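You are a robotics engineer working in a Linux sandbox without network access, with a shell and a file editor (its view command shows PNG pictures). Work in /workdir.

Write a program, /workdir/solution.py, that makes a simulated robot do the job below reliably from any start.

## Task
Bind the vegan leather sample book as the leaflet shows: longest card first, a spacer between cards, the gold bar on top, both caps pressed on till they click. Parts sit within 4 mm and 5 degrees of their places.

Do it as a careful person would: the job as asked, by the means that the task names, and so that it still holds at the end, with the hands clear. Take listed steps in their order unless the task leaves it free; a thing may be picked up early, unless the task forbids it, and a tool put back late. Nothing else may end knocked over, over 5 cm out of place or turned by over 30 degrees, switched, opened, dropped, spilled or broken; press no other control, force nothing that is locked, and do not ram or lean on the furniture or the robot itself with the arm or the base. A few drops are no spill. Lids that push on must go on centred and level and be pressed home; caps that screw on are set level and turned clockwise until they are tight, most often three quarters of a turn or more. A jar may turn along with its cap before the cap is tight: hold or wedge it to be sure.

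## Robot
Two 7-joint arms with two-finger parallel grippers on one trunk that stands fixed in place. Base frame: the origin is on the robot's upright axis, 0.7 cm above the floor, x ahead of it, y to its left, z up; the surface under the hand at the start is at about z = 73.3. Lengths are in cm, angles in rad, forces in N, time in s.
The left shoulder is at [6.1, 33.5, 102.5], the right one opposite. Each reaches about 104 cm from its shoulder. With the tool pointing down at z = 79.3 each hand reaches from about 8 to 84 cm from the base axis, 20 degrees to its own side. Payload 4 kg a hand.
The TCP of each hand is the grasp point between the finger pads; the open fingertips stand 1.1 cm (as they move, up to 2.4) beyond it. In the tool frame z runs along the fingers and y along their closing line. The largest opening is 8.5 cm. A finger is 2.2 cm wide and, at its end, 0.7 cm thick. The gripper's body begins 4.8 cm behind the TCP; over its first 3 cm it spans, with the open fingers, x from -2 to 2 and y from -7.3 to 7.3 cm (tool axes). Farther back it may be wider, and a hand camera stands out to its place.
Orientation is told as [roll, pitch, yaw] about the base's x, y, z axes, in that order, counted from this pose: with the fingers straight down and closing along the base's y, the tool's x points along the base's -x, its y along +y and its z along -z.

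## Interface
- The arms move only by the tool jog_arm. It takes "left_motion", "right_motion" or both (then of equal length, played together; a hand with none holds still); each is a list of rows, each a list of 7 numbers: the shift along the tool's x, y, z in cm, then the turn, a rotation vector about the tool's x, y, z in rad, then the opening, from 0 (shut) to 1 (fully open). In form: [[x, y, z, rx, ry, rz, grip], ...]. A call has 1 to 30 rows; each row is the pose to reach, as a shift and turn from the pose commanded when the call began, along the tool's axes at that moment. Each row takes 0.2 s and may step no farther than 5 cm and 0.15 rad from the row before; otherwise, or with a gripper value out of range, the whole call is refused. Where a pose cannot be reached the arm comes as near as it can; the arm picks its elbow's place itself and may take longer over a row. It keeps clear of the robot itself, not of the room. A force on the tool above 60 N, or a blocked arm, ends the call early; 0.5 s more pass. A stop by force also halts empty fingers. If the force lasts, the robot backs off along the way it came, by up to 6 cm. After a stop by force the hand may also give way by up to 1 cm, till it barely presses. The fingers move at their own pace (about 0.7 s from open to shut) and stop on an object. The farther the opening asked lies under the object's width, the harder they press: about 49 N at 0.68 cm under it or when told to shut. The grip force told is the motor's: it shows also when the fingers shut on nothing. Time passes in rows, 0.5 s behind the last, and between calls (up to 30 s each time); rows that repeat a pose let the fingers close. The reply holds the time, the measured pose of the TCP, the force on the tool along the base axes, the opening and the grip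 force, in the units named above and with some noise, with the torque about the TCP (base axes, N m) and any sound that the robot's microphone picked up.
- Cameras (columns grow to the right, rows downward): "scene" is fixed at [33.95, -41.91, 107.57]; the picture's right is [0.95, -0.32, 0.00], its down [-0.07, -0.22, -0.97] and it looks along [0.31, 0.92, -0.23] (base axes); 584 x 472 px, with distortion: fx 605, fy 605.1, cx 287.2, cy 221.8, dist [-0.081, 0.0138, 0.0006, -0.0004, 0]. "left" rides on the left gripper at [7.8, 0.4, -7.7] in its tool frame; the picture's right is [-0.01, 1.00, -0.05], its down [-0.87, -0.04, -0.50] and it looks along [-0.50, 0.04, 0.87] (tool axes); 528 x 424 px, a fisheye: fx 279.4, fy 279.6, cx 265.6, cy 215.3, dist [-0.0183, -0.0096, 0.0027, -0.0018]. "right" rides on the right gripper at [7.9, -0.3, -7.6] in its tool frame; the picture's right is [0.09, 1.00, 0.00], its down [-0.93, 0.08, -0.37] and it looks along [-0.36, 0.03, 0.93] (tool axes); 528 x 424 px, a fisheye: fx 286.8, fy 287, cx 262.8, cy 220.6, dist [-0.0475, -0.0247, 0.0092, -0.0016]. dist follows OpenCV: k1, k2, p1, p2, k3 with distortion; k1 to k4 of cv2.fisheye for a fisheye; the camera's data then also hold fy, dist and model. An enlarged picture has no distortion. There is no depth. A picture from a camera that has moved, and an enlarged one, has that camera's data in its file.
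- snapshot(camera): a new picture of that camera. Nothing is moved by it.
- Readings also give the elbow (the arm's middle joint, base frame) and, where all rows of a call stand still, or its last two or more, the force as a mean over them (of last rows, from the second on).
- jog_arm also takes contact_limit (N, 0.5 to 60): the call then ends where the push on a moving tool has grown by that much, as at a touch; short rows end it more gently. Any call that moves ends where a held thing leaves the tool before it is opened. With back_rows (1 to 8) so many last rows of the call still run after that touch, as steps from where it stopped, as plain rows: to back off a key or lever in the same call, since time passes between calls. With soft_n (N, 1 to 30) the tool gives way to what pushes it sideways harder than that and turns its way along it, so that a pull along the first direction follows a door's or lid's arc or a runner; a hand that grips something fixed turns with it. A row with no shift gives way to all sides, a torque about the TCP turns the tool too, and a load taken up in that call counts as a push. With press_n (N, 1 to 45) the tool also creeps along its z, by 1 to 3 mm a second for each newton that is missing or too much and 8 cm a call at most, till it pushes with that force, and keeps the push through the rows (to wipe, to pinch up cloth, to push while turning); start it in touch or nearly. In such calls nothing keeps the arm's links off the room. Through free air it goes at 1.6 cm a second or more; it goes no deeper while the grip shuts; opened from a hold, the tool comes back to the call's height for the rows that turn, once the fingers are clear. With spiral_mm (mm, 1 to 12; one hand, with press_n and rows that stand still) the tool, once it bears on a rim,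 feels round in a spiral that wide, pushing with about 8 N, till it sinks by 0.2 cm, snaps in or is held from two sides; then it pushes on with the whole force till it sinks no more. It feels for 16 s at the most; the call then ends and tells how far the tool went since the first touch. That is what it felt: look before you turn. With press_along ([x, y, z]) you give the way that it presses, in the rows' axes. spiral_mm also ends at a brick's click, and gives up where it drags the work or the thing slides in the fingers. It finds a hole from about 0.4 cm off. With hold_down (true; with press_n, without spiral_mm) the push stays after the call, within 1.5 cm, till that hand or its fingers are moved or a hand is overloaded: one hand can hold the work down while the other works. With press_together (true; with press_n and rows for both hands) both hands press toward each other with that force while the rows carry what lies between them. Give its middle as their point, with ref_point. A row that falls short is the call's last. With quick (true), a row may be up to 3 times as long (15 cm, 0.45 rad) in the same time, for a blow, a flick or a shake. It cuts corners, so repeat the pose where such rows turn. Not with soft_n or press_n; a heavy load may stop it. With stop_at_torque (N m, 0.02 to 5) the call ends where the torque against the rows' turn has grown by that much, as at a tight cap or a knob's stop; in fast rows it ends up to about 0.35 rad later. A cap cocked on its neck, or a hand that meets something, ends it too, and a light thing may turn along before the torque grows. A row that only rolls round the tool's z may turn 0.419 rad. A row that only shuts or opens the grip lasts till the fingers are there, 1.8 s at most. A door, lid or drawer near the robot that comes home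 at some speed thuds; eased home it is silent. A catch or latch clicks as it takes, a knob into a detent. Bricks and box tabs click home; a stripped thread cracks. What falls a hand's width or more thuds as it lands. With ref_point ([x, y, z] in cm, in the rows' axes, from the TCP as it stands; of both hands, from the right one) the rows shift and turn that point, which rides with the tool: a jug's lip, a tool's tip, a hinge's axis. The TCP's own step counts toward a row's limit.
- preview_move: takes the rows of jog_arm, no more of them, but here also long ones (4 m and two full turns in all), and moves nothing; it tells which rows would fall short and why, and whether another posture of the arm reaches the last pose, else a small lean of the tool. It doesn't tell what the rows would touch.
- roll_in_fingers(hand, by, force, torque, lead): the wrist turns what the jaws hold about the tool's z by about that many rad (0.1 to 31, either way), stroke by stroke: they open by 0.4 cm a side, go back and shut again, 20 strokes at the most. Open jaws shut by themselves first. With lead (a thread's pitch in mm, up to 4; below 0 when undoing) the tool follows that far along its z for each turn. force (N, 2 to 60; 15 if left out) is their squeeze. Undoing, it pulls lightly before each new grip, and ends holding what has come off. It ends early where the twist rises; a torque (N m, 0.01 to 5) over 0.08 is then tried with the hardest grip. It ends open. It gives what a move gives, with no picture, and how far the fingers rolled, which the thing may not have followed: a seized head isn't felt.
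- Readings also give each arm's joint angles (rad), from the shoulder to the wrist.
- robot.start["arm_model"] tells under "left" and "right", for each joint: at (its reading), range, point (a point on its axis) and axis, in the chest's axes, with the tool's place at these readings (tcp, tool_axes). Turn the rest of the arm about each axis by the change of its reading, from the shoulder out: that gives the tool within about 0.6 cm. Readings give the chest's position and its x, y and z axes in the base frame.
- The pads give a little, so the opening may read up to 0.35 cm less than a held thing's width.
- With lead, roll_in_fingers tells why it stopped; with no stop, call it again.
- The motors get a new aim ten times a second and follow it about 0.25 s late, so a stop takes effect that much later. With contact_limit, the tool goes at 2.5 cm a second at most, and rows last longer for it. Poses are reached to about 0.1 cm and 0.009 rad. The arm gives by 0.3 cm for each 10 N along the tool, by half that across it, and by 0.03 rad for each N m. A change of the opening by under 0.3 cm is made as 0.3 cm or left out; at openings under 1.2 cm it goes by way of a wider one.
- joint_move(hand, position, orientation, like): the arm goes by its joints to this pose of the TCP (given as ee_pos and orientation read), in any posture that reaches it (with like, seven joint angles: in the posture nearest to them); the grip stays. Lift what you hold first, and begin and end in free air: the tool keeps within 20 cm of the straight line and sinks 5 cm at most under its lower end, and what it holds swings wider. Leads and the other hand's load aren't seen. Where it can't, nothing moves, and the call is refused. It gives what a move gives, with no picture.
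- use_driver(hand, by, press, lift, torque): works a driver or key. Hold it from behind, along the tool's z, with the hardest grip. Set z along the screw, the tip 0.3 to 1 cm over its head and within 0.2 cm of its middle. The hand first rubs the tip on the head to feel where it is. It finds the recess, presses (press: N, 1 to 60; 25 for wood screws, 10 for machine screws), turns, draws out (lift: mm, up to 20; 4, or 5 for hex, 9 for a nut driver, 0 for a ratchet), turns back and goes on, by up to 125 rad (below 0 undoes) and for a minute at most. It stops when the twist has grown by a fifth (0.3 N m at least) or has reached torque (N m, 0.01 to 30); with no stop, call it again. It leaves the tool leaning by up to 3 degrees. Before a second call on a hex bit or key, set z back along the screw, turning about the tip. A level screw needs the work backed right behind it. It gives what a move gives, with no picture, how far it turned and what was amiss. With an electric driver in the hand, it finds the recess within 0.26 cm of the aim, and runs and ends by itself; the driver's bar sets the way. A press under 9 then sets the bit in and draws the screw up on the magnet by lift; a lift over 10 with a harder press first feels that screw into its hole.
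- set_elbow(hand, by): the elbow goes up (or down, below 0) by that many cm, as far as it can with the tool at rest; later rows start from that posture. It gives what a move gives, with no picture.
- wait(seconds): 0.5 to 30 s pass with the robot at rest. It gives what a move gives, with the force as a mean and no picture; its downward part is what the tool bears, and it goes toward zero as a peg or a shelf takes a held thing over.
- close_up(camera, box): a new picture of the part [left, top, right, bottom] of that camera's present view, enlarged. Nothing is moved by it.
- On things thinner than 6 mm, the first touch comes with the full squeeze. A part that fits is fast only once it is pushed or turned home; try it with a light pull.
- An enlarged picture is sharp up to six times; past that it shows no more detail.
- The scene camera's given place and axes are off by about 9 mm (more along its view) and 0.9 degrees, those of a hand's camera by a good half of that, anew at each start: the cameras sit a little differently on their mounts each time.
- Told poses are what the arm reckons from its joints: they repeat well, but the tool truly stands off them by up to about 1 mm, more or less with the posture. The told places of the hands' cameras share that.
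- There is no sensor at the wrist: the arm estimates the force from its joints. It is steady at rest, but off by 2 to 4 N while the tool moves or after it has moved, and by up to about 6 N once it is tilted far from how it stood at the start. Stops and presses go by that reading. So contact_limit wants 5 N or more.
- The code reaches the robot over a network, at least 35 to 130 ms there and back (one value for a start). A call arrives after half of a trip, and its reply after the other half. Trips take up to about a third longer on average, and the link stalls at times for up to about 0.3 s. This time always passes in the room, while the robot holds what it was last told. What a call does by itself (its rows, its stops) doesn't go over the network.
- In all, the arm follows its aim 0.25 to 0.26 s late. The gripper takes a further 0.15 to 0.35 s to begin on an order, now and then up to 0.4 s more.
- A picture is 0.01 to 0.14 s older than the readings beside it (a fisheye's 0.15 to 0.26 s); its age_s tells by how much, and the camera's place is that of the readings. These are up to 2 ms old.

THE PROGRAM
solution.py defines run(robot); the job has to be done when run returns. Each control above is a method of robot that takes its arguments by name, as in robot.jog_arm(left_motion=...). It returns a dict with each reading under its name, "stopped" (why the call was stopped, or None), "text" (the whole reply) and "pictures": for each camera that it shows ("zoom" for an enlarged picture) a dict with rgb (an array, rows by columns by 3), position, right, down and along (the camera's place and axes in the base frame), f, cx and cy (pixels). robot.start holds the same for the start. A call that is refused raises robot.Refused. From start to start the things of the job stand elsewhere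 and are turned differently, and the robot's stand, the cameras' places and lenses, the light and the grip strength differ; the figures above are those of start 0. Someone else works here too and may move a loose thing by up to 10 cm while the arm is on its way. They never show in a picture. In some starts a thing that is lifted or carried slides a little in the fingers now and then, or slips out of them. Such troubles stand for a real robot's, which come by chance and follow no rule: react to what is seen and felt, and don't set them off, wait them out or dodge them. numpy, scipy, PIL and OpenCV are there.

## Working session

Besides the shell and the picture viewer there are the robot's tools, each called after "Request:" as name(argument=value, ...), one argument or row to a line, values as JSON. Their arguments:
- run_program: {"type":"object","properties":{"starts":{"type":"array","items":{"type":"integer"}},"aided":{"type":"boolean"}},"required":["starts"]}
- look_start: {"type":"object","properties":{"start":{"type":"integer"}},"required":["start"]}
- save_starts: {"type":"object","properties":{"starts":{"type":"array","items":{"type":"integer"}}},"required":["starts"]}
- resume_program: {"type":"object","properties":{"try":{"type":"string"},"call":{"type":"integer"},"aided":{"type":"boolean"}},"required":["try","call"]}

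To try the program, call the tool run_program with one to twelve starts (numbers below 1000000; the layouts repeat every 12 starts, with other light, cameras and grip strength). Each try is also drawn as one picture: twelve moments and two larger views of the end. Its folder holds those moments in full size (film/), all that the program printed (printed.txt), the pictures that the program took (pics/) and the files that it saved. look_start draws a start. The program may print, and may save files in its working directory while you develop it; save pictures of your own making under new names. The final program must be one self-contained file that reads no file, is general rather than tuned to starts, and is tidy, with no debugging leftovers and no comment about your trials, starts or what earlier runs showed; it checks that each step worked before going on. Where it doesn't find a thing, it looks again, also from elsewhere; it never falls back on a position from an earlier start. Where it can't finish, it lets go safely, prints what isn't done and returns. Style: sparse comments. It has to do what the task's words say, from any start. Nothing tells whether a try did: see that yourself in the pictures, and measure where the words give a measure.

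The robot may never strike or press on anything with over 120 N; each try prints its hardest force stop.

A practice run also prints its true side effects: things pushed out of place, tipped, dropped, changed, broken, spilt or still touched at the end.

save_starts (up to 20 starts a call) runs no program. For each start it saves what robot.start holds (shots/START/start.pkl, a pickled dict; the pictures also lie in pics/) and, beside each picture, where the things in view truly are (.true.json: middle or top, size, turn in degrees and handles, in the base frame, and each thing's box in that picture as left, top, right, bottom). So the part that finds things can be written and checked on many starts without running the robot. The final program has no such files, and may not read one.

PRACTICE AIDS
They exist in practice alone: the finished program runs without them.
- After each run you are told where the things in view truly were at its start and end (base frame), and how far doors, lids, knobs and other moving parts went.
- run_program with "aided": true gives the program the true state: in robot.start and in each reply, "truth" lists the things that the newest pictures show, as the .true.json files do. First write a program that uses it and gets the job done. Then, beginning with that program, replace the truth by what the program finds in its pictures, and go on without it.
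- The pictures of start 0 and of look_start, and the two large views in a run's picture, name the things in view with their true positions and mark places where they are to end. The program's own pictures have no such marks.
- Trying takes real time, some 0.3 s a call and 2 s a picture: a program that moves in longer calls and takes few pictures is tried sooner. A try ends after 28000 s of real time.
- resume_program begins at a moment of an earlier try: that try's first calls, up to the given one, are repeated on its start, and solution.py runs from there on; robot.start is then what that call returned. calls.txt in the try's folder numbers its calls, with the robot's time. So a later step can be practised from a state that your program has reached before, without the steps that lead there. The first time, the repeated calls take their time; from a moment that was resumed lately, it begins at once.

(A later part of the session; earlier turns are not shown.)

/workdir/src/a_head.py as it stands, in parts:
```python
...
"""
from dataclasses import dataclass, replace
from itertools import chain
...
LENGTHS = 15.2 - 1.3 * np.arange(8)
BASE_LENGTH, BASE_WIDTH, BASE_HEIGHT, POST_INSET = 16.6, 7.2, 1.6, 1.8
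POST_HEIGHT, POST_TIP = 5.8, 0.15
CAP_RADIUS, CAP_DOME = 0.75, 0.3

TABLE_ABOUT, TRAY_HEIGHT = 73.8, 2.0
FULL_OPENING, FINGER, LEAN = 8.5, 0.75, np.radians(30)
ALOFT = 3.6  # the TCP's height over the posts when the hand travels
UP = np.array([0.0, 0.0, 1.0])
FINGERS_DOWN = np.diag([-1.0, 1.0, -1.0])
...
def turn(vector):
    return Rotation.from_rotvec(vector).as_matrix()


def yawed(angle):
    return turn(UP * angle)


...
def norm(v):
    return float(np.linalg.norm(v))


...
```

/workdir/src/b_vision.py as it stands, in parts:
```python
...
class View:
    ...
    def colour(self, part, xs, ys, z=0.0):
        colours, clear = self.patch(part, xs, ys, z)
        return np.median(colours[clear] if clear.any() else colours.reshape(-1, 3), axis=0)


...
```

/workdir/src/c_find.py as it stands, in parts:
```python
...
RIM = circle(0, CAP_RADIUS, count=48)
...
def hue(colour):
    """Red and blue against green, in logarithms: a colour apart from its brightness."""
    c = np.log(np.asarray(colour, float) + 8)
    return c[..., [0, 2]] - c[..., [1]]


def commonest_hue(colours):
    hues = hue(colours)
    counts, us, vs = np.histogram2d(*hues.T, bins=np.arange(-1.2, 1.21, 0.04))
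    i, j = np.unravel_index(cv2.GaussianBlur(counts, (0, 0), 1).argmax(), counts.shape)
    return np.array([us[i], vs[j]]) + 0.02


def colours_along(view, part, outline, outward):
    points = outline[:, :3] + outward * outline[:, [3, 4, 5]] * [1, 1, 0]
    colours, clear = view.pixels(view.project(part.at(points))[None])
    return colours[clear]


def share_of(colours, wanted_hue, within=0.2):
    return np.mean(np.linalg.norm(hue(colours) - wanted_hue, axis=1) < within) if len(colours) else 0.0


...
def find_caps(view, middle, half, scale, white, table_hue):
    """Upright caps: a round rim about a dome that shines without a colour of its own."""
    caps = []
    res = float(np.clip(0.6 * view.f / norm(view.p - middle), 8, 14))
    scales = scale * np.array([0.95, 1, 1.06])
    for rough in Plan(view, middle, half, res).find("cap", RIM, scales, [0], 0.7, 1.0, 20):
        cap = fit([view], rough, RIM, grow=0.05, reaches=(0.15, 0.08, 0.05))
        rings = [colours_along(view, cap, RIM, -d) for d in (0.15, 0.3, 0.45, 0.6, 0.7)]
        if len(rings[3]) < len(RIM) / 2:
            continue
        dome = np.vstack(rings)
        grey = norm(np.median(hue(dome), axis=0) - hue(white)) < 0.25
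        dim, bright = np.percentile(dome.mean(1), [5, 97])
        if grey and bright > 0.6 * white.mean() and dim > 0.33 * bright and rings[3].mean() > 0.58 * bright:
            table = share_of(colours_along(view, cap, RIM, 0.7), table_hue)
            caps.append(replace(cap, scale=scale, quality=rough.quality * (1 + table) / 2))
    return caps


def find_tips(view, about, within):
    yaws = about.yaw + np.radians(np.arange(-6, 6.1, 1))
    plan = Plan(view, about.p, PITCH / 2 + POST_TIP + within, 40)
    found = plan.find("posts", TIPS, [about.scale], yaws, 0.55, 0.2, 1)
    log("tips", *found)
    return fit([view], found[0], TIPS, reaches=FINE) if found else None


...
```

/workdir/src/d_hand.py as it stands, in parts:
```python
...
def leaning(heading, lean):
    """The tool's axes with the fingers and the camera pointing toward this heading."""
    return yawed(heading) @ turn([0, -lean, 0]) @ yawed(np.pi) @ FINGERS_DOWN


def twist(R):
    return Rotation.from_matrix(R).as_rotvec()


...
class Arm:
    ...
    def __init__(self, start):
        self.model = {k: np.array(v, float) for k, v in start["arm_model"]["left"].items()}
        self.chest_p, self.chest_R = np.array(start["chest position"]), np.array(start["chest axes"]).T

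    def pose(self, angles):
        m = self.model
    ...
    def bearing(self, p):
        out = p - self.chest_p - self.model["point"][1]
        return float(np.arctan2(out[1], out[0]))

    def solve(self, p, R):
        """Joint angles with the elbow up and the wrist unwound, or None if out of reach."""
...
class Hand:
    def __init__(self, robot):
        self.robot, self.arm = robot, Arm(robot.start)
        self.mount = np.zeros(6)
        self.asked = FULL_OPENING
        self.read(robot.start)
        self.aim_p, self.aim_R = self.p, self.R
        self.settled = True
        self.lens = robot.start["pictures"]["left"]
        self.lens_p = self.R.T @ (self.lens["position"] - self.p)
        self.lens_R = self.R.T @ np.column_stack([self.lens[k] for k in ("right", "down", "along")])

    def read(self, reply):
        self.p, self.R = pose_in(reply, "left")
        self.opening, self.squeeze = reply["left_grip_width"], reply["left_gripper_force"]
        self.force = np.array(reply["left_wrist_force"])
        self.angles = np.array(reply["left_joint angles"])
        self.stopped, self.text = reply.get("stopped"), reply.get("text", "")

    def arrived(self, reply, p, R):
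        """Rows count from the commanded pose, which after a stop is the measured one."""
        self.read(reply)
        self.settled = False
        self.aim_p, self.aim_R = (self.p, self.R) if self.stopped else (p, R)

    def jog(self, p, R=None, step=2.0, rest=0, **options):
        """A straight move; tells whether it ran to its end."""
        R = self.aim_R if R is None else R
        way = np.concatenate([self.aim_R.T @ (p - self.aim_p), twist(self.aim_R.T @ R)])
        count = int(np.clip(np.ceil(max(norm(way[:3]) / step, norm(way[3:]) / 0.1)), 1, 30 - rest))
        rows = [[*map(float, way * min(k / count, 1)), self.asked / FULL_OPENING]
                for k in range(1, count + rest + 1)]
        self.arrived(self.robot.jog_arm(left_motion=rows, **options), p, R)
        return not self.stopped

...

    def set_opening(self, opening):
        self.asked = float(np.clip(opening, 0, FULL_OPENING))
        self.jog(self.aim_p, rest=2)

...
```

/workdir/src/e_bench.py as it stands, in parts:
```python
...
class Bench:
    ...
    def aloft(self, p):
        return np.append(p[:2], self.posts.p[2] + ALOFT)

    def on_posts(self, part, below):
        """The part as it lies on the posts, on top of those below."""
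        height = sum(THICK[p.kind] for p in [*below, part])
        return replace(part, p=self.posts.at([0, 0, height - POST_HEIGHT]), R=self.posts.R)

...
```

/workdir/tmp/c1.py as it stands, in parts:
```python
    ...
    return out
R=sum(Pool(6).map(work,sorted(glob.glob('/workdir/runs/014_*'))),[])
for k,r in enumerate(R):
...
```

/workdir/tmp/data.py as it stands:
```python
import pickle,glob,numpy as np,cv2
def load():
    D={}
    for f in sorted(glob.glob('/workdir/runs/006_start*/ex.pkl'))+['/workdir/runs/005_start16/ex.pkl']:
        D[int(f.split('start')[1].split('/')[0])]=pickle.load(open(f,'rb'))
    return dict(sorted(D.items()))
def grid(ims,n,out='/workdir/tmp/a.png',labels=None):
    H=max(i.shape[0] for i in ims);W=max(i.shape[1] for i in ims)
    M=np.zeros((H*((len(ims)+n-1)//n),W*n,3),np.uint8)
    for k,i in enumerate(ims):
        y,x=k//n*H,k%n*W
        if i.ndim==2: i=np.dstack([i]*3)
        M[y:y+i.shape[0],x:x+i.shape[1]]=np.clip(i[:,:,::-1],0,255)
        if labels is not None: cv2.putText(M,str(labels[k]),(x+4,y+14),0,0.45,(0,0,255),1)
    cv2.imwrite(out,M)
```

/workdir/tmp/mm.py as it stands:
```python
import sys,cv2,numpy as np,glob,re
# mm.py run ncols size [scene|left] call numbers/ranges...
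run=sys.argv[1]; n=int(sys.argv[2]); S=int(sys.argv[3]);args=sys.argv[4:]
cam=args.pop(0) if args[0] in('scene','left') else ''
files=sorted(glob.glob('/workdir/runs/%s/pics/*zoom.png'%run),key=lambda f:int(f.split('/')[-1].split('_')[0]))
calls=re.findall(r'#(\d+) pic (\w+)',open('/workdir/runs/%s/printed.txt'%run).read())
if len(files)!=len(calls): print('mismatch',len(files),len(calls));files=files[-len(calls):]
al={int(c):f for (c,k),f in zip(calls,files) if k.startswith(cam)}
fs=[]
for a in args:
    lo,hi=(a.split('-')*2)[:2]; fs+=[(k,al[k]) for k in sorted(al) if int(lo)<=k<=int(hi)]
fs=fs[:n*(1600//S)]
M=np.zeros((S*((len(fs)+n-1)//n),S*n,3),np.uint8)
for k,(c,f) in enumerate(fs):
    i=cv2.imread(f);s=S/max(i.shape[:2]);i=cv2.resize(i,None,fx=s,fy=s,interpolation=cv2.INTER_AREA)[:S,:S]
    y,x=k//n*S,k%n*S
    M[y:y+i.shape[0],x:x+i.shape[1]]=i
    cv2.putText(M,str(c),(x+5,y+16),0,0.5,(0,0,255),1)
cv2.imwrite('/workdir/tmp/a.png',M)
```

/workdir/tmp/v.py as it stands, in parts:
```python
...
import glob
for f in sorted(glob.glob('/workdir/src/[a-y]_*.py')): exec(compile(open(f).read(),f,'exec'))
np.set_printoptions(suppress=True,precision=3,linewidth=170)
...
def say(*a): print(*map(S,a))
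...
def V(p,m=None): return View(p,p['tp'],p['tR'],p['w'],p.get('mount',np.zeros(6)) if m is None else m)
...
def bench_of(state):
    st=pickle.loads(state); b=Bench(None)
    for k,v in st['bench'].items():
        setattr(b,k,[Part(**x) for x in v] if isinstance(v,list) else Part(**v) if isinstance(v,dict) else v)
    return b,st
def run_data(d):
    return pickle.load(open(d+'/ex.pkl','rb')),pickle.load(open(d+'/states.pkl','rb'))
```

View /workdir/tmp/a.png

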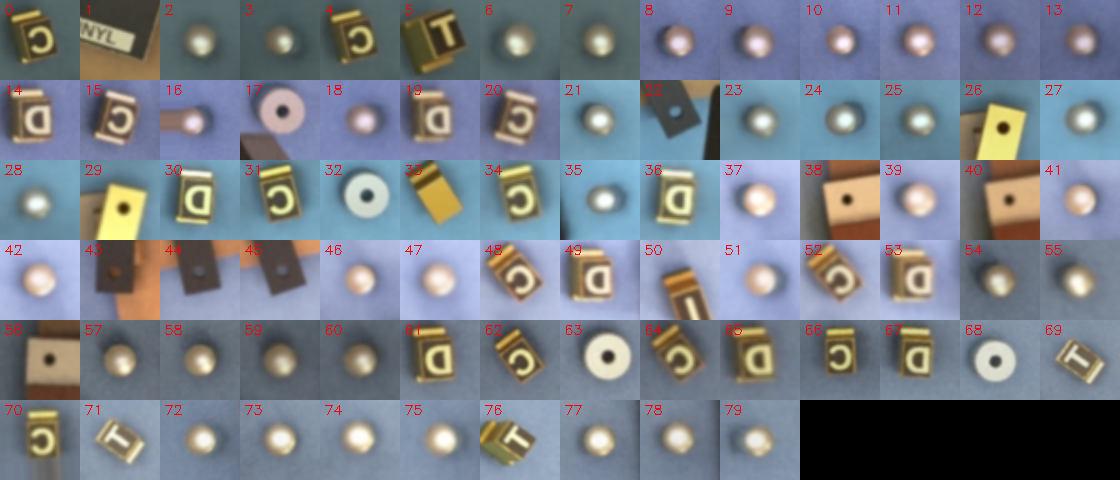

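```bash
cd /workdir; python3 tmp/mm.py 014_start43 3 400 7 10 11; cp tmp/a.png tmp/b.png; python3 tmp/mm.py 014_start44 3 400 7 10 11; python3 -c "
import cv2,numpy as np
cv2.imwrite('/workdir/tmp/a.png',np.vstack([cv2.imread('/workdir/tmp/b.png'),cv2.imread('/workdir/tmp/a.png')]))"
cat > tmp/r1.py <<'EOF'
from v import *
start=pickle.load(open('/workdir/shots/0/start.pkl','rb'))
arm=Arm(start);m=arm.model
print(m['point'],m['range'].T)
Sh=arm.chest_p+m['point'][1]
L=norm(m['tcp']-m['point'][5]);print(Sh,L)
for d in ('36','38','43','44'):
    ex,states=run_data('/workdir/runs/014_start'+d); b,st=bench_of(states[min(states)])
    say(d,b.posts)
    for lean in (0,8,15,22,30,38):
        R=leaning(b.posts.yaw,np.radians(lean)); out=[]
        for back,h in ((0.6,3.6),(6.5,2.3),(9.5,3.6),(12,3.6)):
            p=b.posts.at([-back,0,0])+h*UP
            q=arm.solve(p,R); out.append("%.1f%s"%(norm(p-L*R[:,2]-Sh),' x  ' if q is None else ' %.1f'%q[3]))
        worst=max(norm(b.aloft(c.at([-4,0,0]))-L*leaning(c.yaw,np.radians(lean))[:,2]-Sh) for c in b.parts if c.kind=='card')
        print(lean,out,round(worst,1))
EOF
cd tmp; python3 r1.py
```

```text
[[  6.    33.   -12.84]
 [  6.07  33.53   0.  ]
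 [  9.65  33.7   20.74]
 [ 13.45  32.68  41.42]
 [ 31.65  42.41  38.43]
 [ 40.75  47.62  36.94]
 [ 40.76  47.61  20.19]] [[-3.054 -2.199 -3.054  0.035 -3.054 -2.042 -3.054]
 [ 3.054  2.199  3.054  2.531  3.054  2.042  3.054]]
[  6.05  33.53 102.49] 30.949999999999996
36 <posts [86.97 35.64 80.55] yaw 3.7 tilt -0.0 -0.0 s0.987 q1.00>
0 ['81.3 x  ', '75.4 x  ', '72.7 0.3', '70.3 0.6'] 76.6
8 ['77.0 x  ', '71.1 0.5', '68.4 0.8', '66.0 0.9'] 73.5
15 ['73.3 0.1', '67.3 0.8', '64.6 1.0', '62.2 1.1'] 70.8
22 ['69.5 0.7', '63.6 1.1', '60.9 1.2', '58.5 1.3'] 68.2
30 ['65.4 1.0', '59.5 1.3', '56.8 1.4', '54.3 1.5'] 65.5
38 ['61.6 1.2', '55.7 1.4', '52.9 1.6', '50.4 1.7'] 63.1
38 <posts [78.06 47.35 81.21] yaw -18.7 tilt 0.0 -0.0 s1.032 q1.00>
0 ['74.0 x  ', '68.6 0.7', '66.3 0.9', '64.2 1.0'] 76.6
8 ['70.3 0.6', '65.0 1.0', '62.8 1.1', '60.8 1.2'] 73.1
15 ['67.1 0.8', '61.9 1.1', '59.8 1.2', '57.8 1.3'] 70.0
22 ['63.9 1.0', '58.9 1.3', '56.8 1.4', '54.9 1.5'] 67.0
30 ['60.5 1.2', '55.7 1.4', '53.6 1.5', '51.8 1.6'] 63.8
38 ['57.4 1.3', '52.8 1.5', '50.7 1.6', '49.0 1.7'] 60.9
43 <posts [78.14 39.93 81.03] yaw -75.1 tilt 0.0 0.0 s0.966 q0.72>
0 ['73.5 x  ', '72.5 0.3', '72.6 0.3', '72.5 0.3'] 78.7
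8 ['72.8 0.2', '72.3 0.3', '72.5 0.3', '72.6 0.3'] 74.8
15 ['72.4 0.3', '72.2 0.4', '72.5 0.3', '72.7 0.2'] 71.3
22 ['72.1 0.4', '72.2 0.3', '72.6 0.3', '73.0 0.2'] 68.0
30 ['72.0 0.4', '72.4 0.3', '72.9 0.2', '73.4 x  '] 64.4
38 ['72.0 0.4', '72.7 0.2', '73.4 x  ', '73.9 x  '] 61.0
44 <posts [71.9  43.97 82.04] yaw -85.5 tilt 0.0 0.0 s0.957 q1.00>
0 ['68.2 0.8', '68.7 0.7', '69.4 0.7', '70.0 0.6'] 76.1
8 ['68.6 0.7', '69.4 0.7', '70.4 0.6', '71.1 0.5'] 72.6
15 ['69.1 0.7', '70.3 0.6', '71.3 0.5', '72.1 0.3'] 69.6
22 ['69.7 0.6', '71.1 0.5', '72.3 0.3', '73.2 0.1'] 66.6
30 ['70.5 0.5', '72.2 0.3', '73.5 x  ', '74.5 x  '] 63.4
38 ['71.4 0.4', '73.4 x  ', '74.8 x  ', '75.9 x  '] 60.5
```

View /workdir/tmp/a.png

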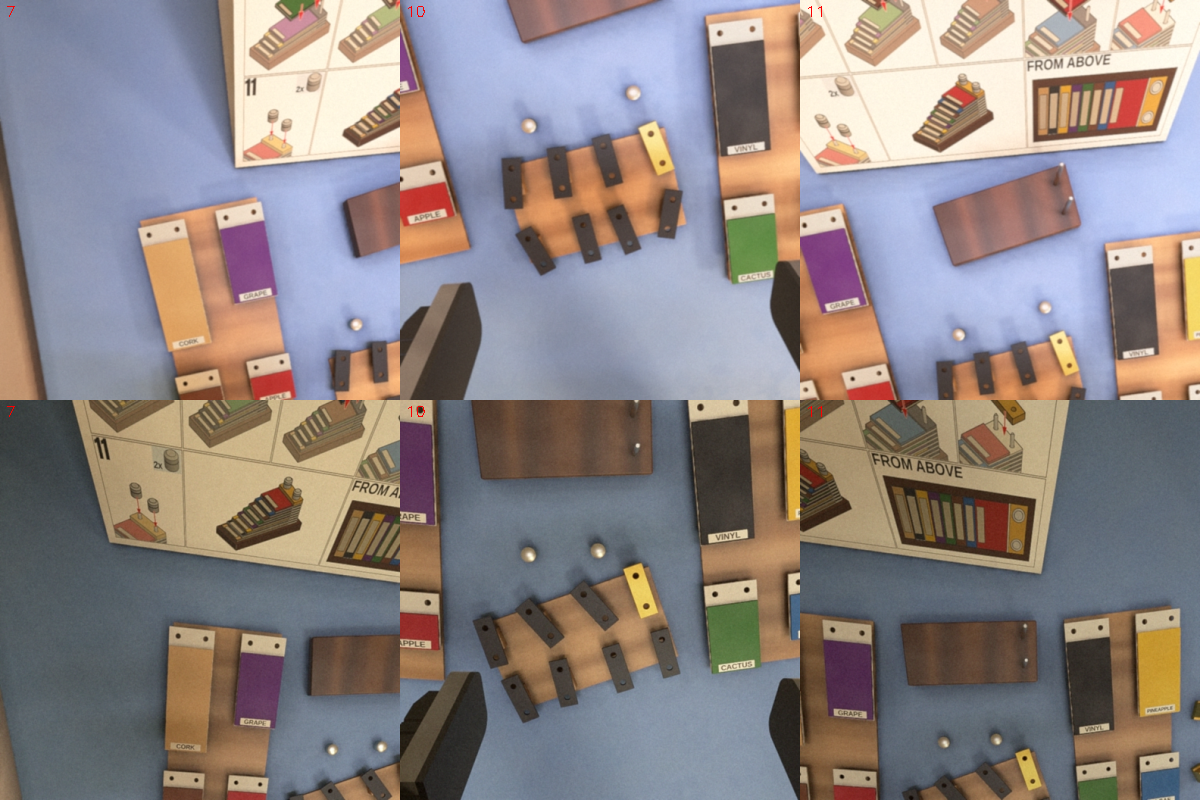

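```bash
cd /workdir; python3 - <<'EOF'
import glob,json
for s in sorted(map(int,[d.split('/')[-1] for d in glob.glob('shots/*')]),key=lambda s:(s%12,s)):
    seen={}
    for f in glob.glob(f'shots/{s}/**/*.true.json',recursive=True):
        j=json.load(open(f))
        for t in (j if isinstance(j,list) else j.get('things',[])):
            if t['name'] in('sample book base','leaflet','spacer rest'): seen.setdefault(t['name'],(t.get('middle'),t.get('turn') or t.get('turn_deg')))
    print(s%12,s,seen)
print(t)
EOF
```

```text
0 0 {'sample book base': (None, None)}
0 12 {'sample book base': (None, None)}
0 24 {'sample book base': (None, None)}
1 1 {'sample book base': (None, None)}
1 13 {'sample book base': (None, None)}
2 2 {'sample book base': (None, None)}
3 3 {'sample book base': (None, None)}
4 4 {'sample book base': (None, None)}
4 16 {'sample book base': (None, None)}
5 5 {'sample book base': (None, None)}
6 6 {'sample book base': (None, None)}
7 7 {'sample book base': (None, None)}
7 19 {'sample book base': (None, None)}
7 31 {'sample book base': (None, None)}
7 100003 {'sample book base': (None, None)}
8 8 {'sample book base': (None, None)}
8 20 {'sample book base': (None, None)}
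9 9 {'sample book base': (None, None)}
10 10 {'sample book base': (None, None)}
11 11 {'sample book base': (None, None)}
{'name': 'apple sample card', 'centre': [51.4, 65.6, 76.6], 'size': [5.2, 5.7, 0.5], 'yaw': -96.0, 'tilt': 0, 'foot_top_z': [76.4, 76.8], 'box': [372, 193, 407, 230]}
```

```bash
cd /workdir; python3 - <<'EOF'
import glob,json
for s in sorted(map(int,[d.split('/')[-1] for d in glob.glob('shots/*')]),key=lambda s:(s%12,s)):
    seen={}
    for f in glob.glob(f'shots/{s}/**/*.true.json',recursive=True):
        j=json.load(open(f))
        for t in (j if isinstance(j,list) else j.get('things',[])):
            if t['name'] in('sample book base','vinyl sample card'): seen.setdefault(t['name'][:5],(t['centre'],t['yaw'],t['size']))
    print(s%12,s,*seen.values())
EOF
grep -h '^placed' runs/014_start{36,39,46}/printed.txt | sed 's/tilt [-0-9. ]*//g; s/yaw //g' | awk 'NR%16==1||NR%16>=12||NR%16==0' | cut -c1-150
```

```text
0 0 ([80.7, 35.2, 76.9], -86.0, [7.1, 16.3, 7.3]) ([71.4, 20.1, 75.3], -107.0, [5.5, 13.7, 0.5])
0 12 ([80.7, 35.2, 76.9], -86.0, [7.1, 16.3, 7.3]) ([71.4, 20.1, 75.3], -107.0, [5.5, 13.7, 0.5])
0 24 ([80.7, 35.2, 76.9], -86.0, [7.1, 16.3, 7.3]) ([71.4, 20.1, 75.3], -107.0, [5.5, 13.7, 0.5])
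1 1 ([76.3, 41.0, 78.1], -83.0, [6.7, 15.4, 6.9]) ([69.9, 22.0, 76.6], -103.0, [5.2, 12.9, 0.5])
1 13 ([76.3, 41.0, 78.1], -83.0, [6.7, 15.4, 6.9]) ([69.9, 22.0, 76.6], -103.0, [5.2, 12.9, 0.5])
2 2 ([71.7, 49.5, 77.4], -109.0, [7.4, 17.2, 7.7]) ([68.8, 31.6, 75.6], -84.0, [5.8, 14.4, 0.5])
3 3 ([69.3, 52.2, 77.5], -75.0, [6.7, 15.4, 6.9]) ([69.6, 37.0, 75.9], -78.0, [5.2, 12.9, 0.5])
4 4 ([81.1, 36.5, 78.3], -105.0, [7.6, 17.6, 7.9]) ([76.6, 23.3, 76.3], -93.0, [5.9, 14.7, 0.6])
4 16 ([81.1, 36.5, 78.3], -105.0, [7.6, 17.6, 7.9]) ([76.6, 23.3, 76.3], -93.0, [5.9, 14.7, 0.6])
5 5 ([75.2, 43.6, 77.5], -86.0, [7.6, 17.5, 7.8]) ([74.3, 30.0, 75.6], -94.0, [5.9, 14.7, 0.6])
6 6 ([74.8, 40.9, 77.4], -75.0, [6.9, 16.0, 7.2]) ([70.4, 24.3, 75.6], -100.0, [5.4, 13.4, 0.5])
7 7 ([76.4, 45.9, 77.4], -165.0, [7.0, 16.1, 7.2]) ([65.5, 31.1, 75.7], -85.0, [5.4, 13.5, 0.5])
7 19 ([76.4, 45.9, 77.4], -165.0, [7.0, 16.1, 7.2]) ([65.5, 31.1, 75.7], -85.0, [5.4, 13.5, 0.5])
7 31 ([76.4, 45.9, 77.4], -165.0, [7.0, 16.1, 7.2]) ([65.5, 31.1, 75.7], -85.0, [5.4, 13.5, 0.5])
7 100003 ([76.4, 45.9, 77.4], -165.0, [7.0, 16.1, 7.2]) ([65.5, 31.1, 75.7], -85.0, [5.4, 13.5, 0.5])
8 8 ([71.4, 50.2, 78.6], -175.0, [6.9, 15.9, 7.1]) ([69.1, 35.5, 76.9], -80.0, [5.4, 13.3, 0.5])
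8 20 ([71.4, 50.2, 78.6], -175.0, [6.9, 15.9, 7.1]) ([69.1, 35.5, 76.9], -80.0, [5.4, 13.3, 0.5])
9 9 ([66.9, 51.9, 77.3], -103.0, [6.9, 15.9, 7.1]) ([70.2, 34.6, 75.7], -85.0, [5.4, 13.3, 0.5])
10 10 ([68.4, 55.4, 78.4], -86.0, [7.5, 17.3, 7.7]) ([69.3, 38.4, 76.4], -84.0, [5.8, 14.5, 0.6])
11 11 ([70.0, 46.5, 78.0], -101.0, [6.7, 15.5, 6.9]) ([68.6, 31.7, 76.6], -87.0, [5.2, 13.0, 0.5])
placed <card0 [86.95 35.65 75.07] 3.7 s0.987 q1.00> <card0 [87.03 35.65 75.18] 3.5 s0.987 q0.71> card
placed <spacer [87.1  35.66 78.08] 3.5 s0.987 q0.93> <spacer [87.1  35.65 78.25] 3.4 s0.987 q0.81> spacer
placed <card6 [87.1  35.64 78.32] 3.3 s0.987 q1.00> <card6 [87.08 35.7  78.48] 3.4 s0.987 q0.87> card
placed <spacer [87.13 35.66 78.62] 3.4 s0.987 q0.96> <spacer [87.19 35.66 79.25] 3.0 s0.987 q0.80> spacer
placed <card7 [87.1  35.66 78.87] 3.3 s0.987 q1.00> <card7 [87.08 35.68 79.02] 3.3 s0.987 q0.94> card
placed <bar [87.12 35.66 79.56] 3.3 s0.987 q0.93> <bar [87.12 35.67 79.44] 3.1 s0.987 q0.63> bar
placed <card0 [75.08 53.78 75.89] 14.6 s0.923 q0.99> <card0 [75.06 53.82 75.96] 14.6 s0.923 q0.83> card
placed <spacer [75.11 53.8  78.7 ] 14.5 s0.923 q0.98> <spacer [75.1  53.79 78.82] 15.0 s0.923 q0.76> spacer
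placed <card6 [75.12 53.8  78.93] 14.6 s0.923 q1.00> <card6 [75.19 53.79 79.04] 14.6 s0.923 q0.86> card
placed <spacer [75.11 53.79 79.21] 14.5 s0.923 q0.92> <spacer [75.2  53.79 79.98] 15.1 s0.923 q0.62> spacer
placed <card7 [75.11 53.75 79.44] 14.2 s0.923 q1.00> <card7 [75.1  53.74 79.58] 14.0 s0.923 q0.92> card
placed <bar [75.09 53.75 80.09] 14.3 s0.923 q0.82> <bar [75.24 53.84 80.2 ] 14.6 s0.923 q0.96> bar
placed <card0 [75.08 55.77 76.52] 3.8 s1.036 q0.98> <card0 [75.11 55.75 76.68] 3.6 s1.036 q0.87> card
placed <spacer [75.14 55.78 79.68] 4.0 s1.036 q0.89> <spacer [75.18 55.8  79.74] 3.7 s1.036 q0.75> spacer
placed <card6 [75.17 55.79 79.94] 4.1 s1.036 q1.00> <card6 [75.16 55.82 80.09] 4.0 s1.036 q0.87> card
placed <spacer [75.12 55.79 80.25] 4.0 s1.036 q0.92> <spacer [75.2  55.84 80.34] 4.4 s1.036 q0.75> spacer
placed <card7 [75.13 55.79 80.5 ] 4.0 s1.036 q1.00> <card7 [75.13 55.79 80.67] 3.8 s1.036 q0.88> card
placed <bar [75.14 55.77 81.23] 4.0 s1.036 q0.84> <bar [75.3  55.8  81.19] 3.8 s1.036 q0.78> card
```

```bash
cd /workdir; for a in "36 440-456" "39 506-522" "46 478-509"; do set -- $a; python3 tmp/mm.py 014_start$1 8 300 $2; cp tmp/a.png tmp/b$1.png; done; python3 -c "
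import cv2,numpy as np
a=[cv2.imread('/workdir/tmp/b%s.png'%s) for s in (36,39,46)]
t=[i[y:y+300,x:x+300] for i in a for y in range(0,i.shape[0],300) for x in range(0,2400,300) if i[y:y+300,x:x+300].max()>0]
t+=[t[0]*0]*(-len(t)%5)
cv2.imwrite('/workdir/tmp/a.png',np.vstack([np.hstack(t[k:k+5]) for k in range(0,len(t),5)]))"; grep -h -B12 'NOT ON TOP' runs/014_start36/printed.txt | sed 's/q \[[^]]*\]//' | cut -c1-200;  grep -h -B2 'AGAIN over' runs/014_start{38,39,43,46}/printed.txt | grep -v 'AGAIN\|^--\|pic' | sed 's/yaw //g; s/tilt //g' | cut -c1-150 | head -24
```

```text
held <spacer [87.1  35.65 81.13] yaw 3.2 tilt -0.1 -0.2 s0.987 q0.85> <spacer [87.05 35.66 81.12] yaw 3.4 tilt -0.5 -0.7 s0.987 q0.98>
tips <posts [87.08 35.66 80.55] yaw 3.4 tilt 0.0 0.0 s0.987 q0.98>
  #449 jog_arm [86.82, 35.65, 81.68] F [-0.3, 1.1, -0.1] w 5.5 18.2 
  #450 wait [86.82, 35.65, 81.68] F [-0.2, 1.0, 0.0] w 5.5 18.7 
  #451 pic left 95
held <spacer [87.15 35.69 80.06] yaw 3.2 tilt -0.1 -0.1 s0.987 q0.85> <spacer [87.17 35.69 80.01] yaw 3.3 tilt -0.3 -0.4 s0.987 q0.93>
  #452 jog_arm [86.75, 35.6, 80.62] F [1.8, 0.8, 0.8] w 5.5 18.8 
  #453 jog_arm [86.75, 35.59, 80.62] F [1.6, 0.6, 0.7] w 6.43 0.0 
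  #454 jog_arm [86.76, 35.6, 84.12] F [0.4, -0.5, -0.6] w 6.43 0.0 
  #455 wait [86.73, 35.59, 84.16] F [0.4, -0.5, -0.9] w 6.43 0.0 
  #456 pic left 96
placed <spacer [87.13 35.66 78.62] yaw 3.4 tilt -0.0 0.0 s0.987 q0.96> <spacer [87.19 35.66 79.25] yaw 3.0 tilt -0.1 0.1 s0.987 q0.80> spacer
NOT ON TOP
held <spacer [78.06 47.4  81.83] -18.5 0.0 -0.2 s1.032 q1.00> <spacer [78.11 47.39 81.84] -18.3 -0.4 0.1 s1.032 q1.00>
tips
held <spacer [78.07 47.4  81.86] -18.5 0.2 -0.2 s1.032 q0.94> <spacer [78.1  47.35 81.85] -18.3 -0.4 0.6 s1.032 q1.00>
tips
held <bar [78.11 47.34 82.27] -18.9 -0.1 0.0 s1.032 q0.87> <bar [78.11 47.37 82.12] -18.8 -0.5 4.2 s1.032 q0.79>
tips
held <spacer [75.07 53.79 81.57] 14.5 -0.3 -0.1 s0.923 q0.82> <spacer [75.07 53.74 81.54] 14.9 0.9 -4.2 s0.923 q0.91>
tips
held <spacer [75.11 53.77 81.56] 14.5 -0.0 -0.1 s0.923 q0.85> <spacer [75.07 53.77 81.47] 14.8 0.3 -6.4 s0.923 q0.97>
tips
held <spacer [75.1  53.79 81.59] 14.5 -0.0 0.1 s0.923 q0.89> <spacer [75.11 53.84 81.73] 14.5 0.3 -0.4 s0.923 q0.99>
tips
held <spacer [75.07 53.77 81.59] 14.5 0.0 -0.3 s0.923 q0.93> <spacer [75.11 53.79 81.72] 14.6 -0.2 -1.0 s0.923 q0.99>
tips
held <spacer [75.07 53.81 81.57] 14.5 0.2 -0.2 s0.923 q0.93> <spacer [75.07 53.83 81.68] 14.6 -0.2 -0.9 s0.923 q1.00>
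tips
held <spacer [75.12 53.75 81.55] 14.7 0.3 -0.2 s0.923 q0.96> <spacer [75.1  53.73 81.52] 15.0 -0.1 -0.6 s0.923 q0.98>
tips
held <spacer [75.12 53.78 81.61] 14.7 0.1 0.0 s0.923 q0.95> <spacer [75.09 53.74 81.54] 15.0 -0.8 0.2 s0.923 q1.00>
tips
held <bar [75.08 53.68 81.96] 14.4 0.0 -0.3 s0.923 q0.81> <bar [75.18 53.74 82.1 ] 14.4 0.0 -1.2 s0.923 q0.90>
tips
held <bar [75.08 53.76 81.95] 14.4 0.0 0.1 s0.923 q0.86> <bar [75.16 53.78 82.15] 14.4 0.2 -0.9 s0.923 q0.91>
tips
```

View /workdir/tmp/a.png

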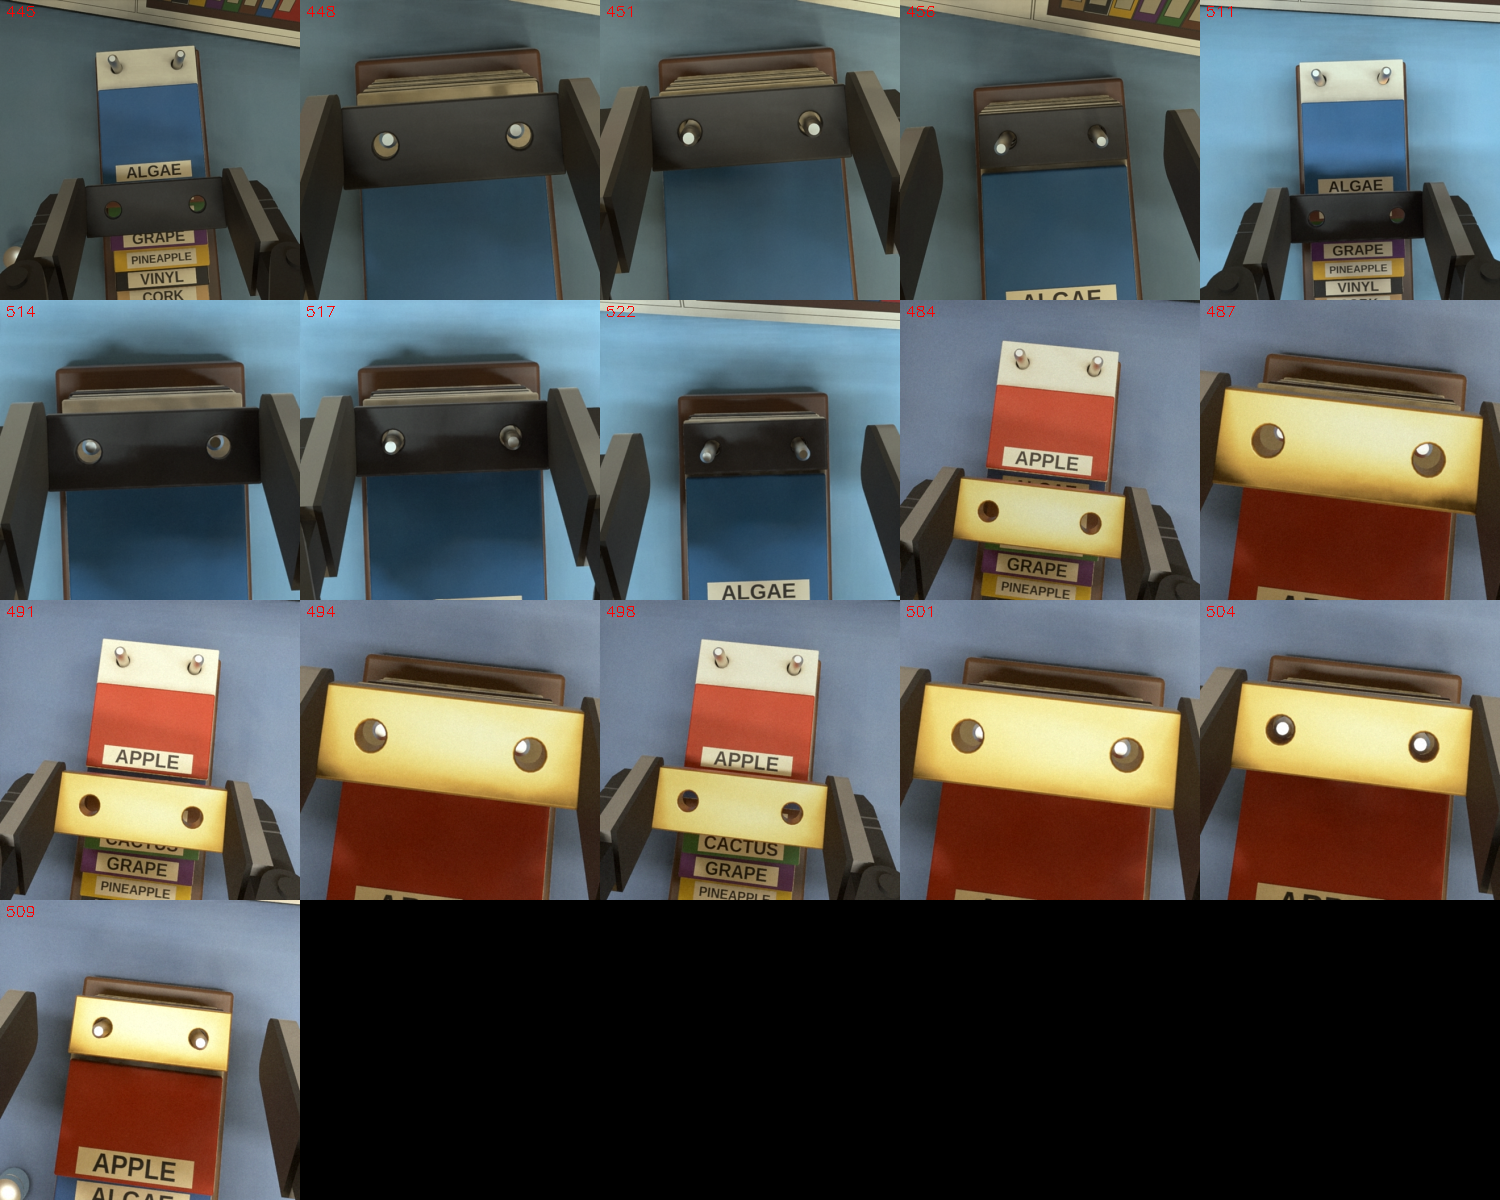

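```bash
cd /workdir; cat > tmp/c2.py <<'EOF'
from v import *
import re
for d in sorted(glob.glob('/workdir/runs/014_*')):
    ex,states=run_data(d); b,st=bench_of(states[max(states)])
    L=open(d+'/printed.txt').read().splitlines(); out={}
    k=0;tq=[]
    for i,l in enumerate(L):
        if l.startswith('placed'):
            n=int(L[i-1].split()[3]); view=V(ex[n])
            due=b.on_posts(b.bound[k],b.bound[:k]); k+=1
            due.p[:2]=[float(x) for x in re.findall(r'\[([^\]]*)\]',l)[0].split()[:2]]; due.p[2]+=0.15
            due.R=yawed(np.radians(float(l.split('yaw ')[1].split()[0])))
            c=view.colour(due,np.linspace(-.7,.7,8),np.linspace(-2.5,2.5,24))
            out.setdefault(due.kind,[]).append((c.mean()/b.white.mean(), c[2]/c[:2].mean()/(b.white[2]/b.white[:2].mean())))
            t=find_tips(view,replace(due,p=np.append(due.p[:2],b.posts.p[2])),0.4); tq.append(round(t.quality,1) if t else None)
    print(d[-2:],b.white,{k:(np.min(v,0).round(2).tolist(),np.max(v,0).round(2).tolist()) for k,v in out.items()},*tq)
EOF
cd tmp; python3 c2.py; cd ..; python3 tmp/mm.py 012_start0 4 390 scene 1-130
```

```text
36 [199.628 189.939 133.298] {'card': ([0.8199999928474426, 1.1200000047683716], [1.0299999713897705, 1.149999976158142]), 'spacer': ([0.25, 1.25], [0.36000001430511475, 1.2899999618530273]), 'bar': ([0.8700000047683716, 0.5600000023841858], [0.8700000047683716, 0.5600000023841858])} 1.0 1.0 1.0 1.0 1.0 1.0 1.0 1.0 1.0 1.0 1.0 1.0 1.0 1.0 1.0 1.0
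38 [194.363 168.666 125.558] {'card': ([0.9200000166893005, 1.2300000190734863], [1.1200000047683716, 1.2799999713897705]), 'spacer': ([0.20000000298023224, 1.2300000190734863], [0.27000001072883606, 1.2999999523162842]), 'bar': ([0.6200000047683716, 0.5699999928474426], [0.6200000047683716, 0.5699999928474426])} 1.0 0.9 1.0 1.0 1.0 1.0 1.0 1.0 1.0 1.0 1.0 0.9 1.0 1.0 1.0 1.0
39 [227.731 234.956 160.248] {'card': ([0.7699999809265137, 1.2599999904632568], [1.0700000524520874, 1.309999942779541]), 'spacer': ([0.12999999523162842, 1.1399999856948853], [0.1599999964237213, 1.1699999570846558]), 'bar': ([0.30000001192092896, 0.4000000059604645], [0.30000001192092896, 0.4000000059604645])} 1.0 1.0 1.0 1.0 1.0 1.0 1.0 0.9 1.0 0.8 1.0 1.0 1.0 0.7 1.0 1.0
43 [242.109 221.639 181.19 ] {'card': ([0.949999988079071, 1.090000033378601], [1.0399999618530273, 1.1399999856948853]), 'spacer': ([0.33000001311302185, 1.2300000190734863], [0.4099999964237213, 1.25])} 1.0 1.0 1.0 1.0 1.0 1.0 1.0 1.0 1.0 1.0 1.0 1.0 1.0 1.0 1.0
44 [187.158 164.19  113.908] {}
46 [212.653 195.28  152.694] {'card': ([1.090000033378601, 1.090000033378601], [1.2400000095367432, 1.149999976158142]), 'spacer': ([0.23999999463558197, 1.059999942779541], [0.47999998927116394, 1.190000057220459]), 'bar': ([1.2100000381469727, 0.9599999785423279], [1.2100000381469727, 0.9599999785423279])} 1.0 1.0 1.0 1.0 1.0 1.0 1.0 1.0 1.0 1.0 1.0 1.0 1.0 1.0 1.0 1.0
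```

View /workdir/runs/014_start46/film.png

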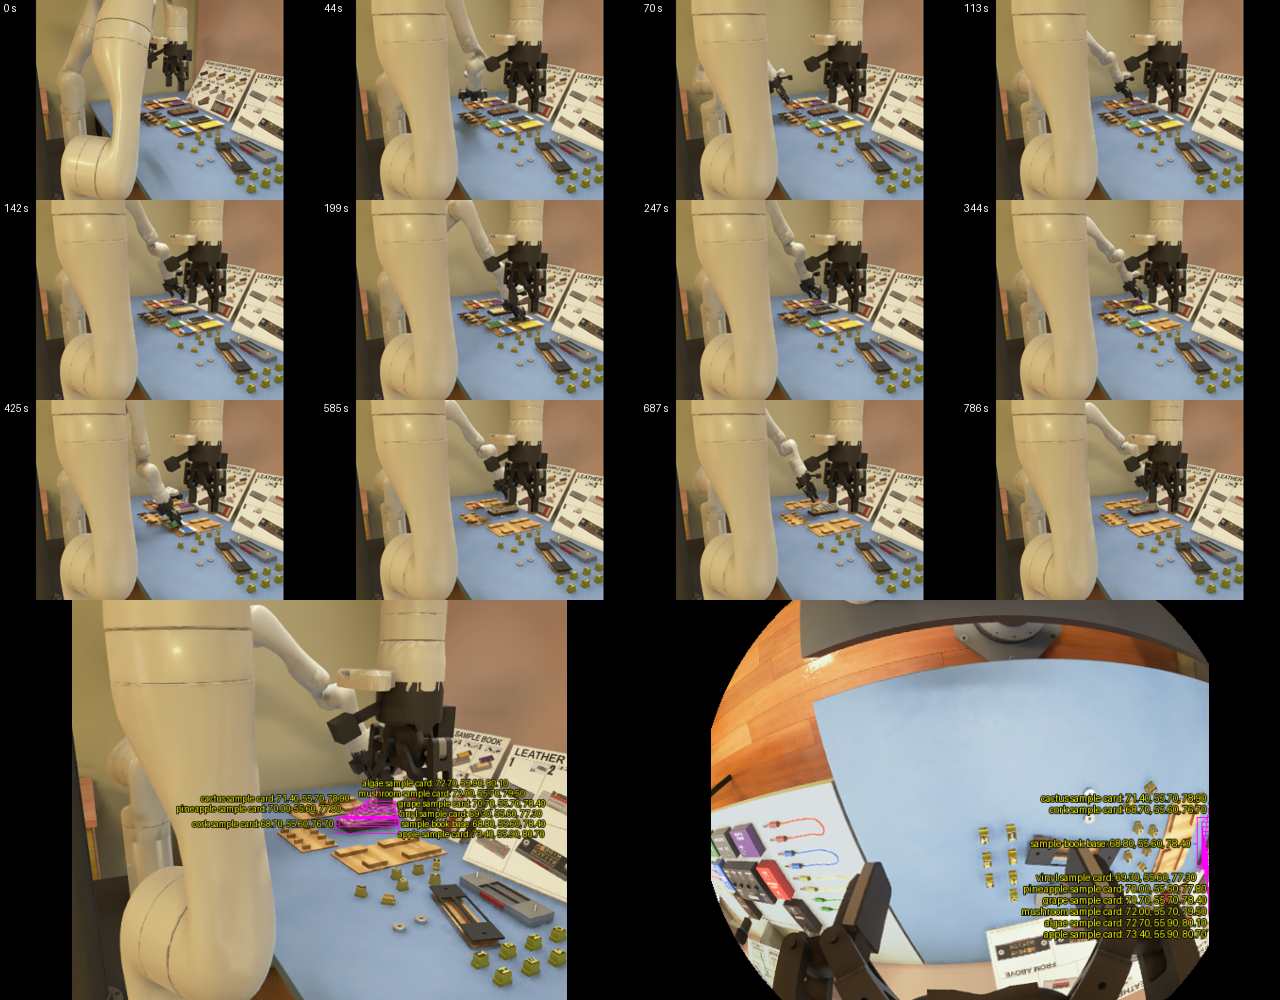

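```bash
cd /workdir; cp -r src tmp/src_014; python3 - <<'EOF'
import re
def sub(f,a,b,n=1):
    s=open('/workdir/src/'+f).read(); assert s.count(a)>=1,(f,a); open('/workdir/src/'+f,'w').write(s.replace(a,b) if n==0 else s.replace(a,b,n))
sub('a_head.py',"16.6, 7.2, 1.6, 1.8","16.6, 7.2, 1.8, 1.8")
sub('a_head.py',"POST_HEIGHT, POST_TIP = 5.8, 0.15","POST_HEIGHT, POST_TIP = 5.6, 0.15")
sub('a_head.py',"CAP_RADIUS, CAP_DOME = 0.75, 0.3\n","""CAP_RADIUS, CAP_DOME = 0.75, 0.3
ORDER = [step for rank in range(8) for step in (("card", rank), ("spacer" if rank < 7 else "bar", -1))]
""")
sub('a_head.py',"UP = np.array","SHOULDER_STIFFNESS = 55000  # N cm for each rad\nUP = np.array")
sub('c_find.py','''    """Upright caps: a round rim about a dome that shines without a colour of its own."""''','''    """Caps that stand on the table: a round rim about a shining dome."""''')
sub('c_find.py','''        grey = norm(np.median(hue(dome), axis=0) - hue(white)) < 0.25
''','')
sub('c_find.py','''        dome = np.vstack(rings)
        dim, bright = np.percentile(dome.mean(1), [5, 97])
        if grey and bright > 0.6 * white.mean() and dim > 0.33 * bright and rings[3].mean() > 0.58 * bright:
            table = share_of(colours_along(view, cap, RIM, 0.7), table_hue)
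''','''        dim, bright = np.percentile(np.vstack(rings).mean(1), [5, 97])
        shines = bright > 0.6 * white.mean() and dim > 0.25 * bright and rings[3].mean() > 0.58 * bright
        table = share_of(colours_along(view, cap, RIM, 0.7), table_hue, 0.3)
        if shines and table > 0.4:
''')
sub('d_hand.py','''np.array(start["chest axes"]).T
''','''np.array(start["chest axes"]).T
        self.shoulder = self.chest_p + self.chest_R @ self.model["point"][1]
''')
sub('d_hand.py','''out = p - self.chest_p - self.model["point"][1]''','out = p - self.shoulder')
s=open('/workdir/src/d_hand.py').read()
a=s.index('    def jog(self'); b=s.index('    def set_opening')
s=s[:a]+'''    def way_to(self, p, R):
        return np.concatenate([self.aim_R.T @ (p - self.aim_p), twist(self.aim_R.T @ R)])

    def play(self, ways, p, R, **options):
        rows = [[*map(float, way), self.asked / FULL_OPENING] for way in ways]
        self.arrived(self.robot.jog_arm(left_motion=rows, **options), p, R)

    def jog(self, p, R=None, step=2.0, rest=0, **options):
        """A straight move; tells whether it ran to its end."""
        R = self.aim_R if R is None else R
        way = self.way_to(p, R)
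        count = int(np.clip(np.ceil(max(norm(way[:3]) / step, norm(way[3:]) / 0.1)), 1, 30 - rest))
        self.play([way * min(k / count, 1) for k in range(1, count + rest + 1)], p, R, **options)
        return not self.stopped

    def lower(self, p, step):
        """Goes down gently; tells how far short of p the hand was held up."""
        self.jog(p, step=step, contact_limit=7)
        return self.p[2] - p[2]

    def rise(self, z):
        for _ in range(3):
            if self.p[2] > z - 0.4:
                return
            self.jog(np.append(self.p[:2], z), step=1.2)
            if self.p[2] < z - 0.4:
                self.aim_p = self.p

    def loaded(self, p, R, force):
        """The aim that pushes straight down at this pose: the arm gives way about its shoulder."""
        lever = p - self.arm.shoulder
        bend = turn(np.cross(UP, lever) * force / SHOULDER_STIFFNESS)
        return self.arm.shoulder + bend @ lever, bend @ R

    def press(self, force):
        """A short push on what the hand touches; tells whether it clicked."""
        p, R = np.append(self.aim_p[:2], self.p[2]), self.aim_R
        shares = (0.3, 0.6, 1, 1, 0.6, 0.2, 0.05, 0.05)
        self.play([self.way_to(*self.loaded(p, R, force * share)) for share in shares[:-1]]
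                  + [self.way_to(p - 0.15 * UP, R)], p - 0.15 * UP, R)
        return self.clicked

'''+s[b:]
s=s.replace('''        shares = (0.3, 0.6, 1, 1, 0.6, 0.2, 0.05, 0.05)
        self.play([self.way_to(*self.loaded(p, R, force * share)) for share in shares[:-1]]
                  + [self.way_to(p - 0.15 * UP, R)], p - 0.15 * UP, R)
        return self.clicked
''','''        ways = [self.way_to(*self.loaded(p, R, force * share)) for share in (0.3, 0.6, 1, 1, 0.6, 0.2, 0)]
        self.play(ways, p, R)
''').replace('''        """A short push on what the hand touches; tells whether it clicked."""
        p, R = np.append(self.aim_p[:2], self.p[2]), self.aim_R''','''        """A short push on what the hand touches."""
        p, R = np.append(self.aim_p[:2], self.p[2] - 0.1), self.aim_R''')
s=s.replace('''        self.stopped, self.text = reply.get("stopped"), reply.get("text", "")
''','''        self.stopped = reply.get("stopped")
        self.clicks += len(re.findall(r"heard:.*(?:snap|click)", reply.get("text", "")))
''').replace('''        self.asked = FULL_OPENING
        self.read''','''        self.asked, self.clicks = FULL_OPENING, 0
        self.read''')
open('/workdir/src/d_hand.py','w').write(s)
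sub('a_head.py',"from dataclasses","import re\nfrom dataclasses")
EOF
cat > tmp/c3.py <<'EOF'
from v import *
import re
for d in ['/workdir/runs/014_start36','/workdir/runs/014_start38','/workdir/runs/014_start39','/workdir/runs/014_start43','/workdir/runs/014_start46']:
    ex,states=run_data(d); b,st=bench_of(states[min(states)])
    hs=np.array([commonest_hue(v.image[v.clear>0][::15]) for v in map(V,ex[:110:3])])
    dd=hs-b.table_hue; ok=np.linalg.norm(dd,axis=1)<0.5
    print(d[-2:],b.table_hue,hue(b.white),ok.mean(),dd[ok].min(0),dd[ok].max(0))
EOF
cd tmp; python3 c3.py
```

```text
36 [-0.14 -0.02] [ 0.048 -0.337] 1.0 [-0.04  0.  ] [0.   0.04]
38 [-0.06  0.26] [ 0.136 -0.28 ] 0.918918918918919 [-0.04 -0.04] [0.   0.04]
39 [-0.3   0.14] [-0.03  -0.367] 0.972972972972973 [-0.04 -0.2 ] [0.28 0.  ]
43 [-0.06  0.14] [ 0.085 -0.194] 1.0 [0. 0.] [0.   0.08]
46 [-0.1  0.1] [ 0.082 -0.235] 1.0 [0. 0.] [0.   0.04]
```

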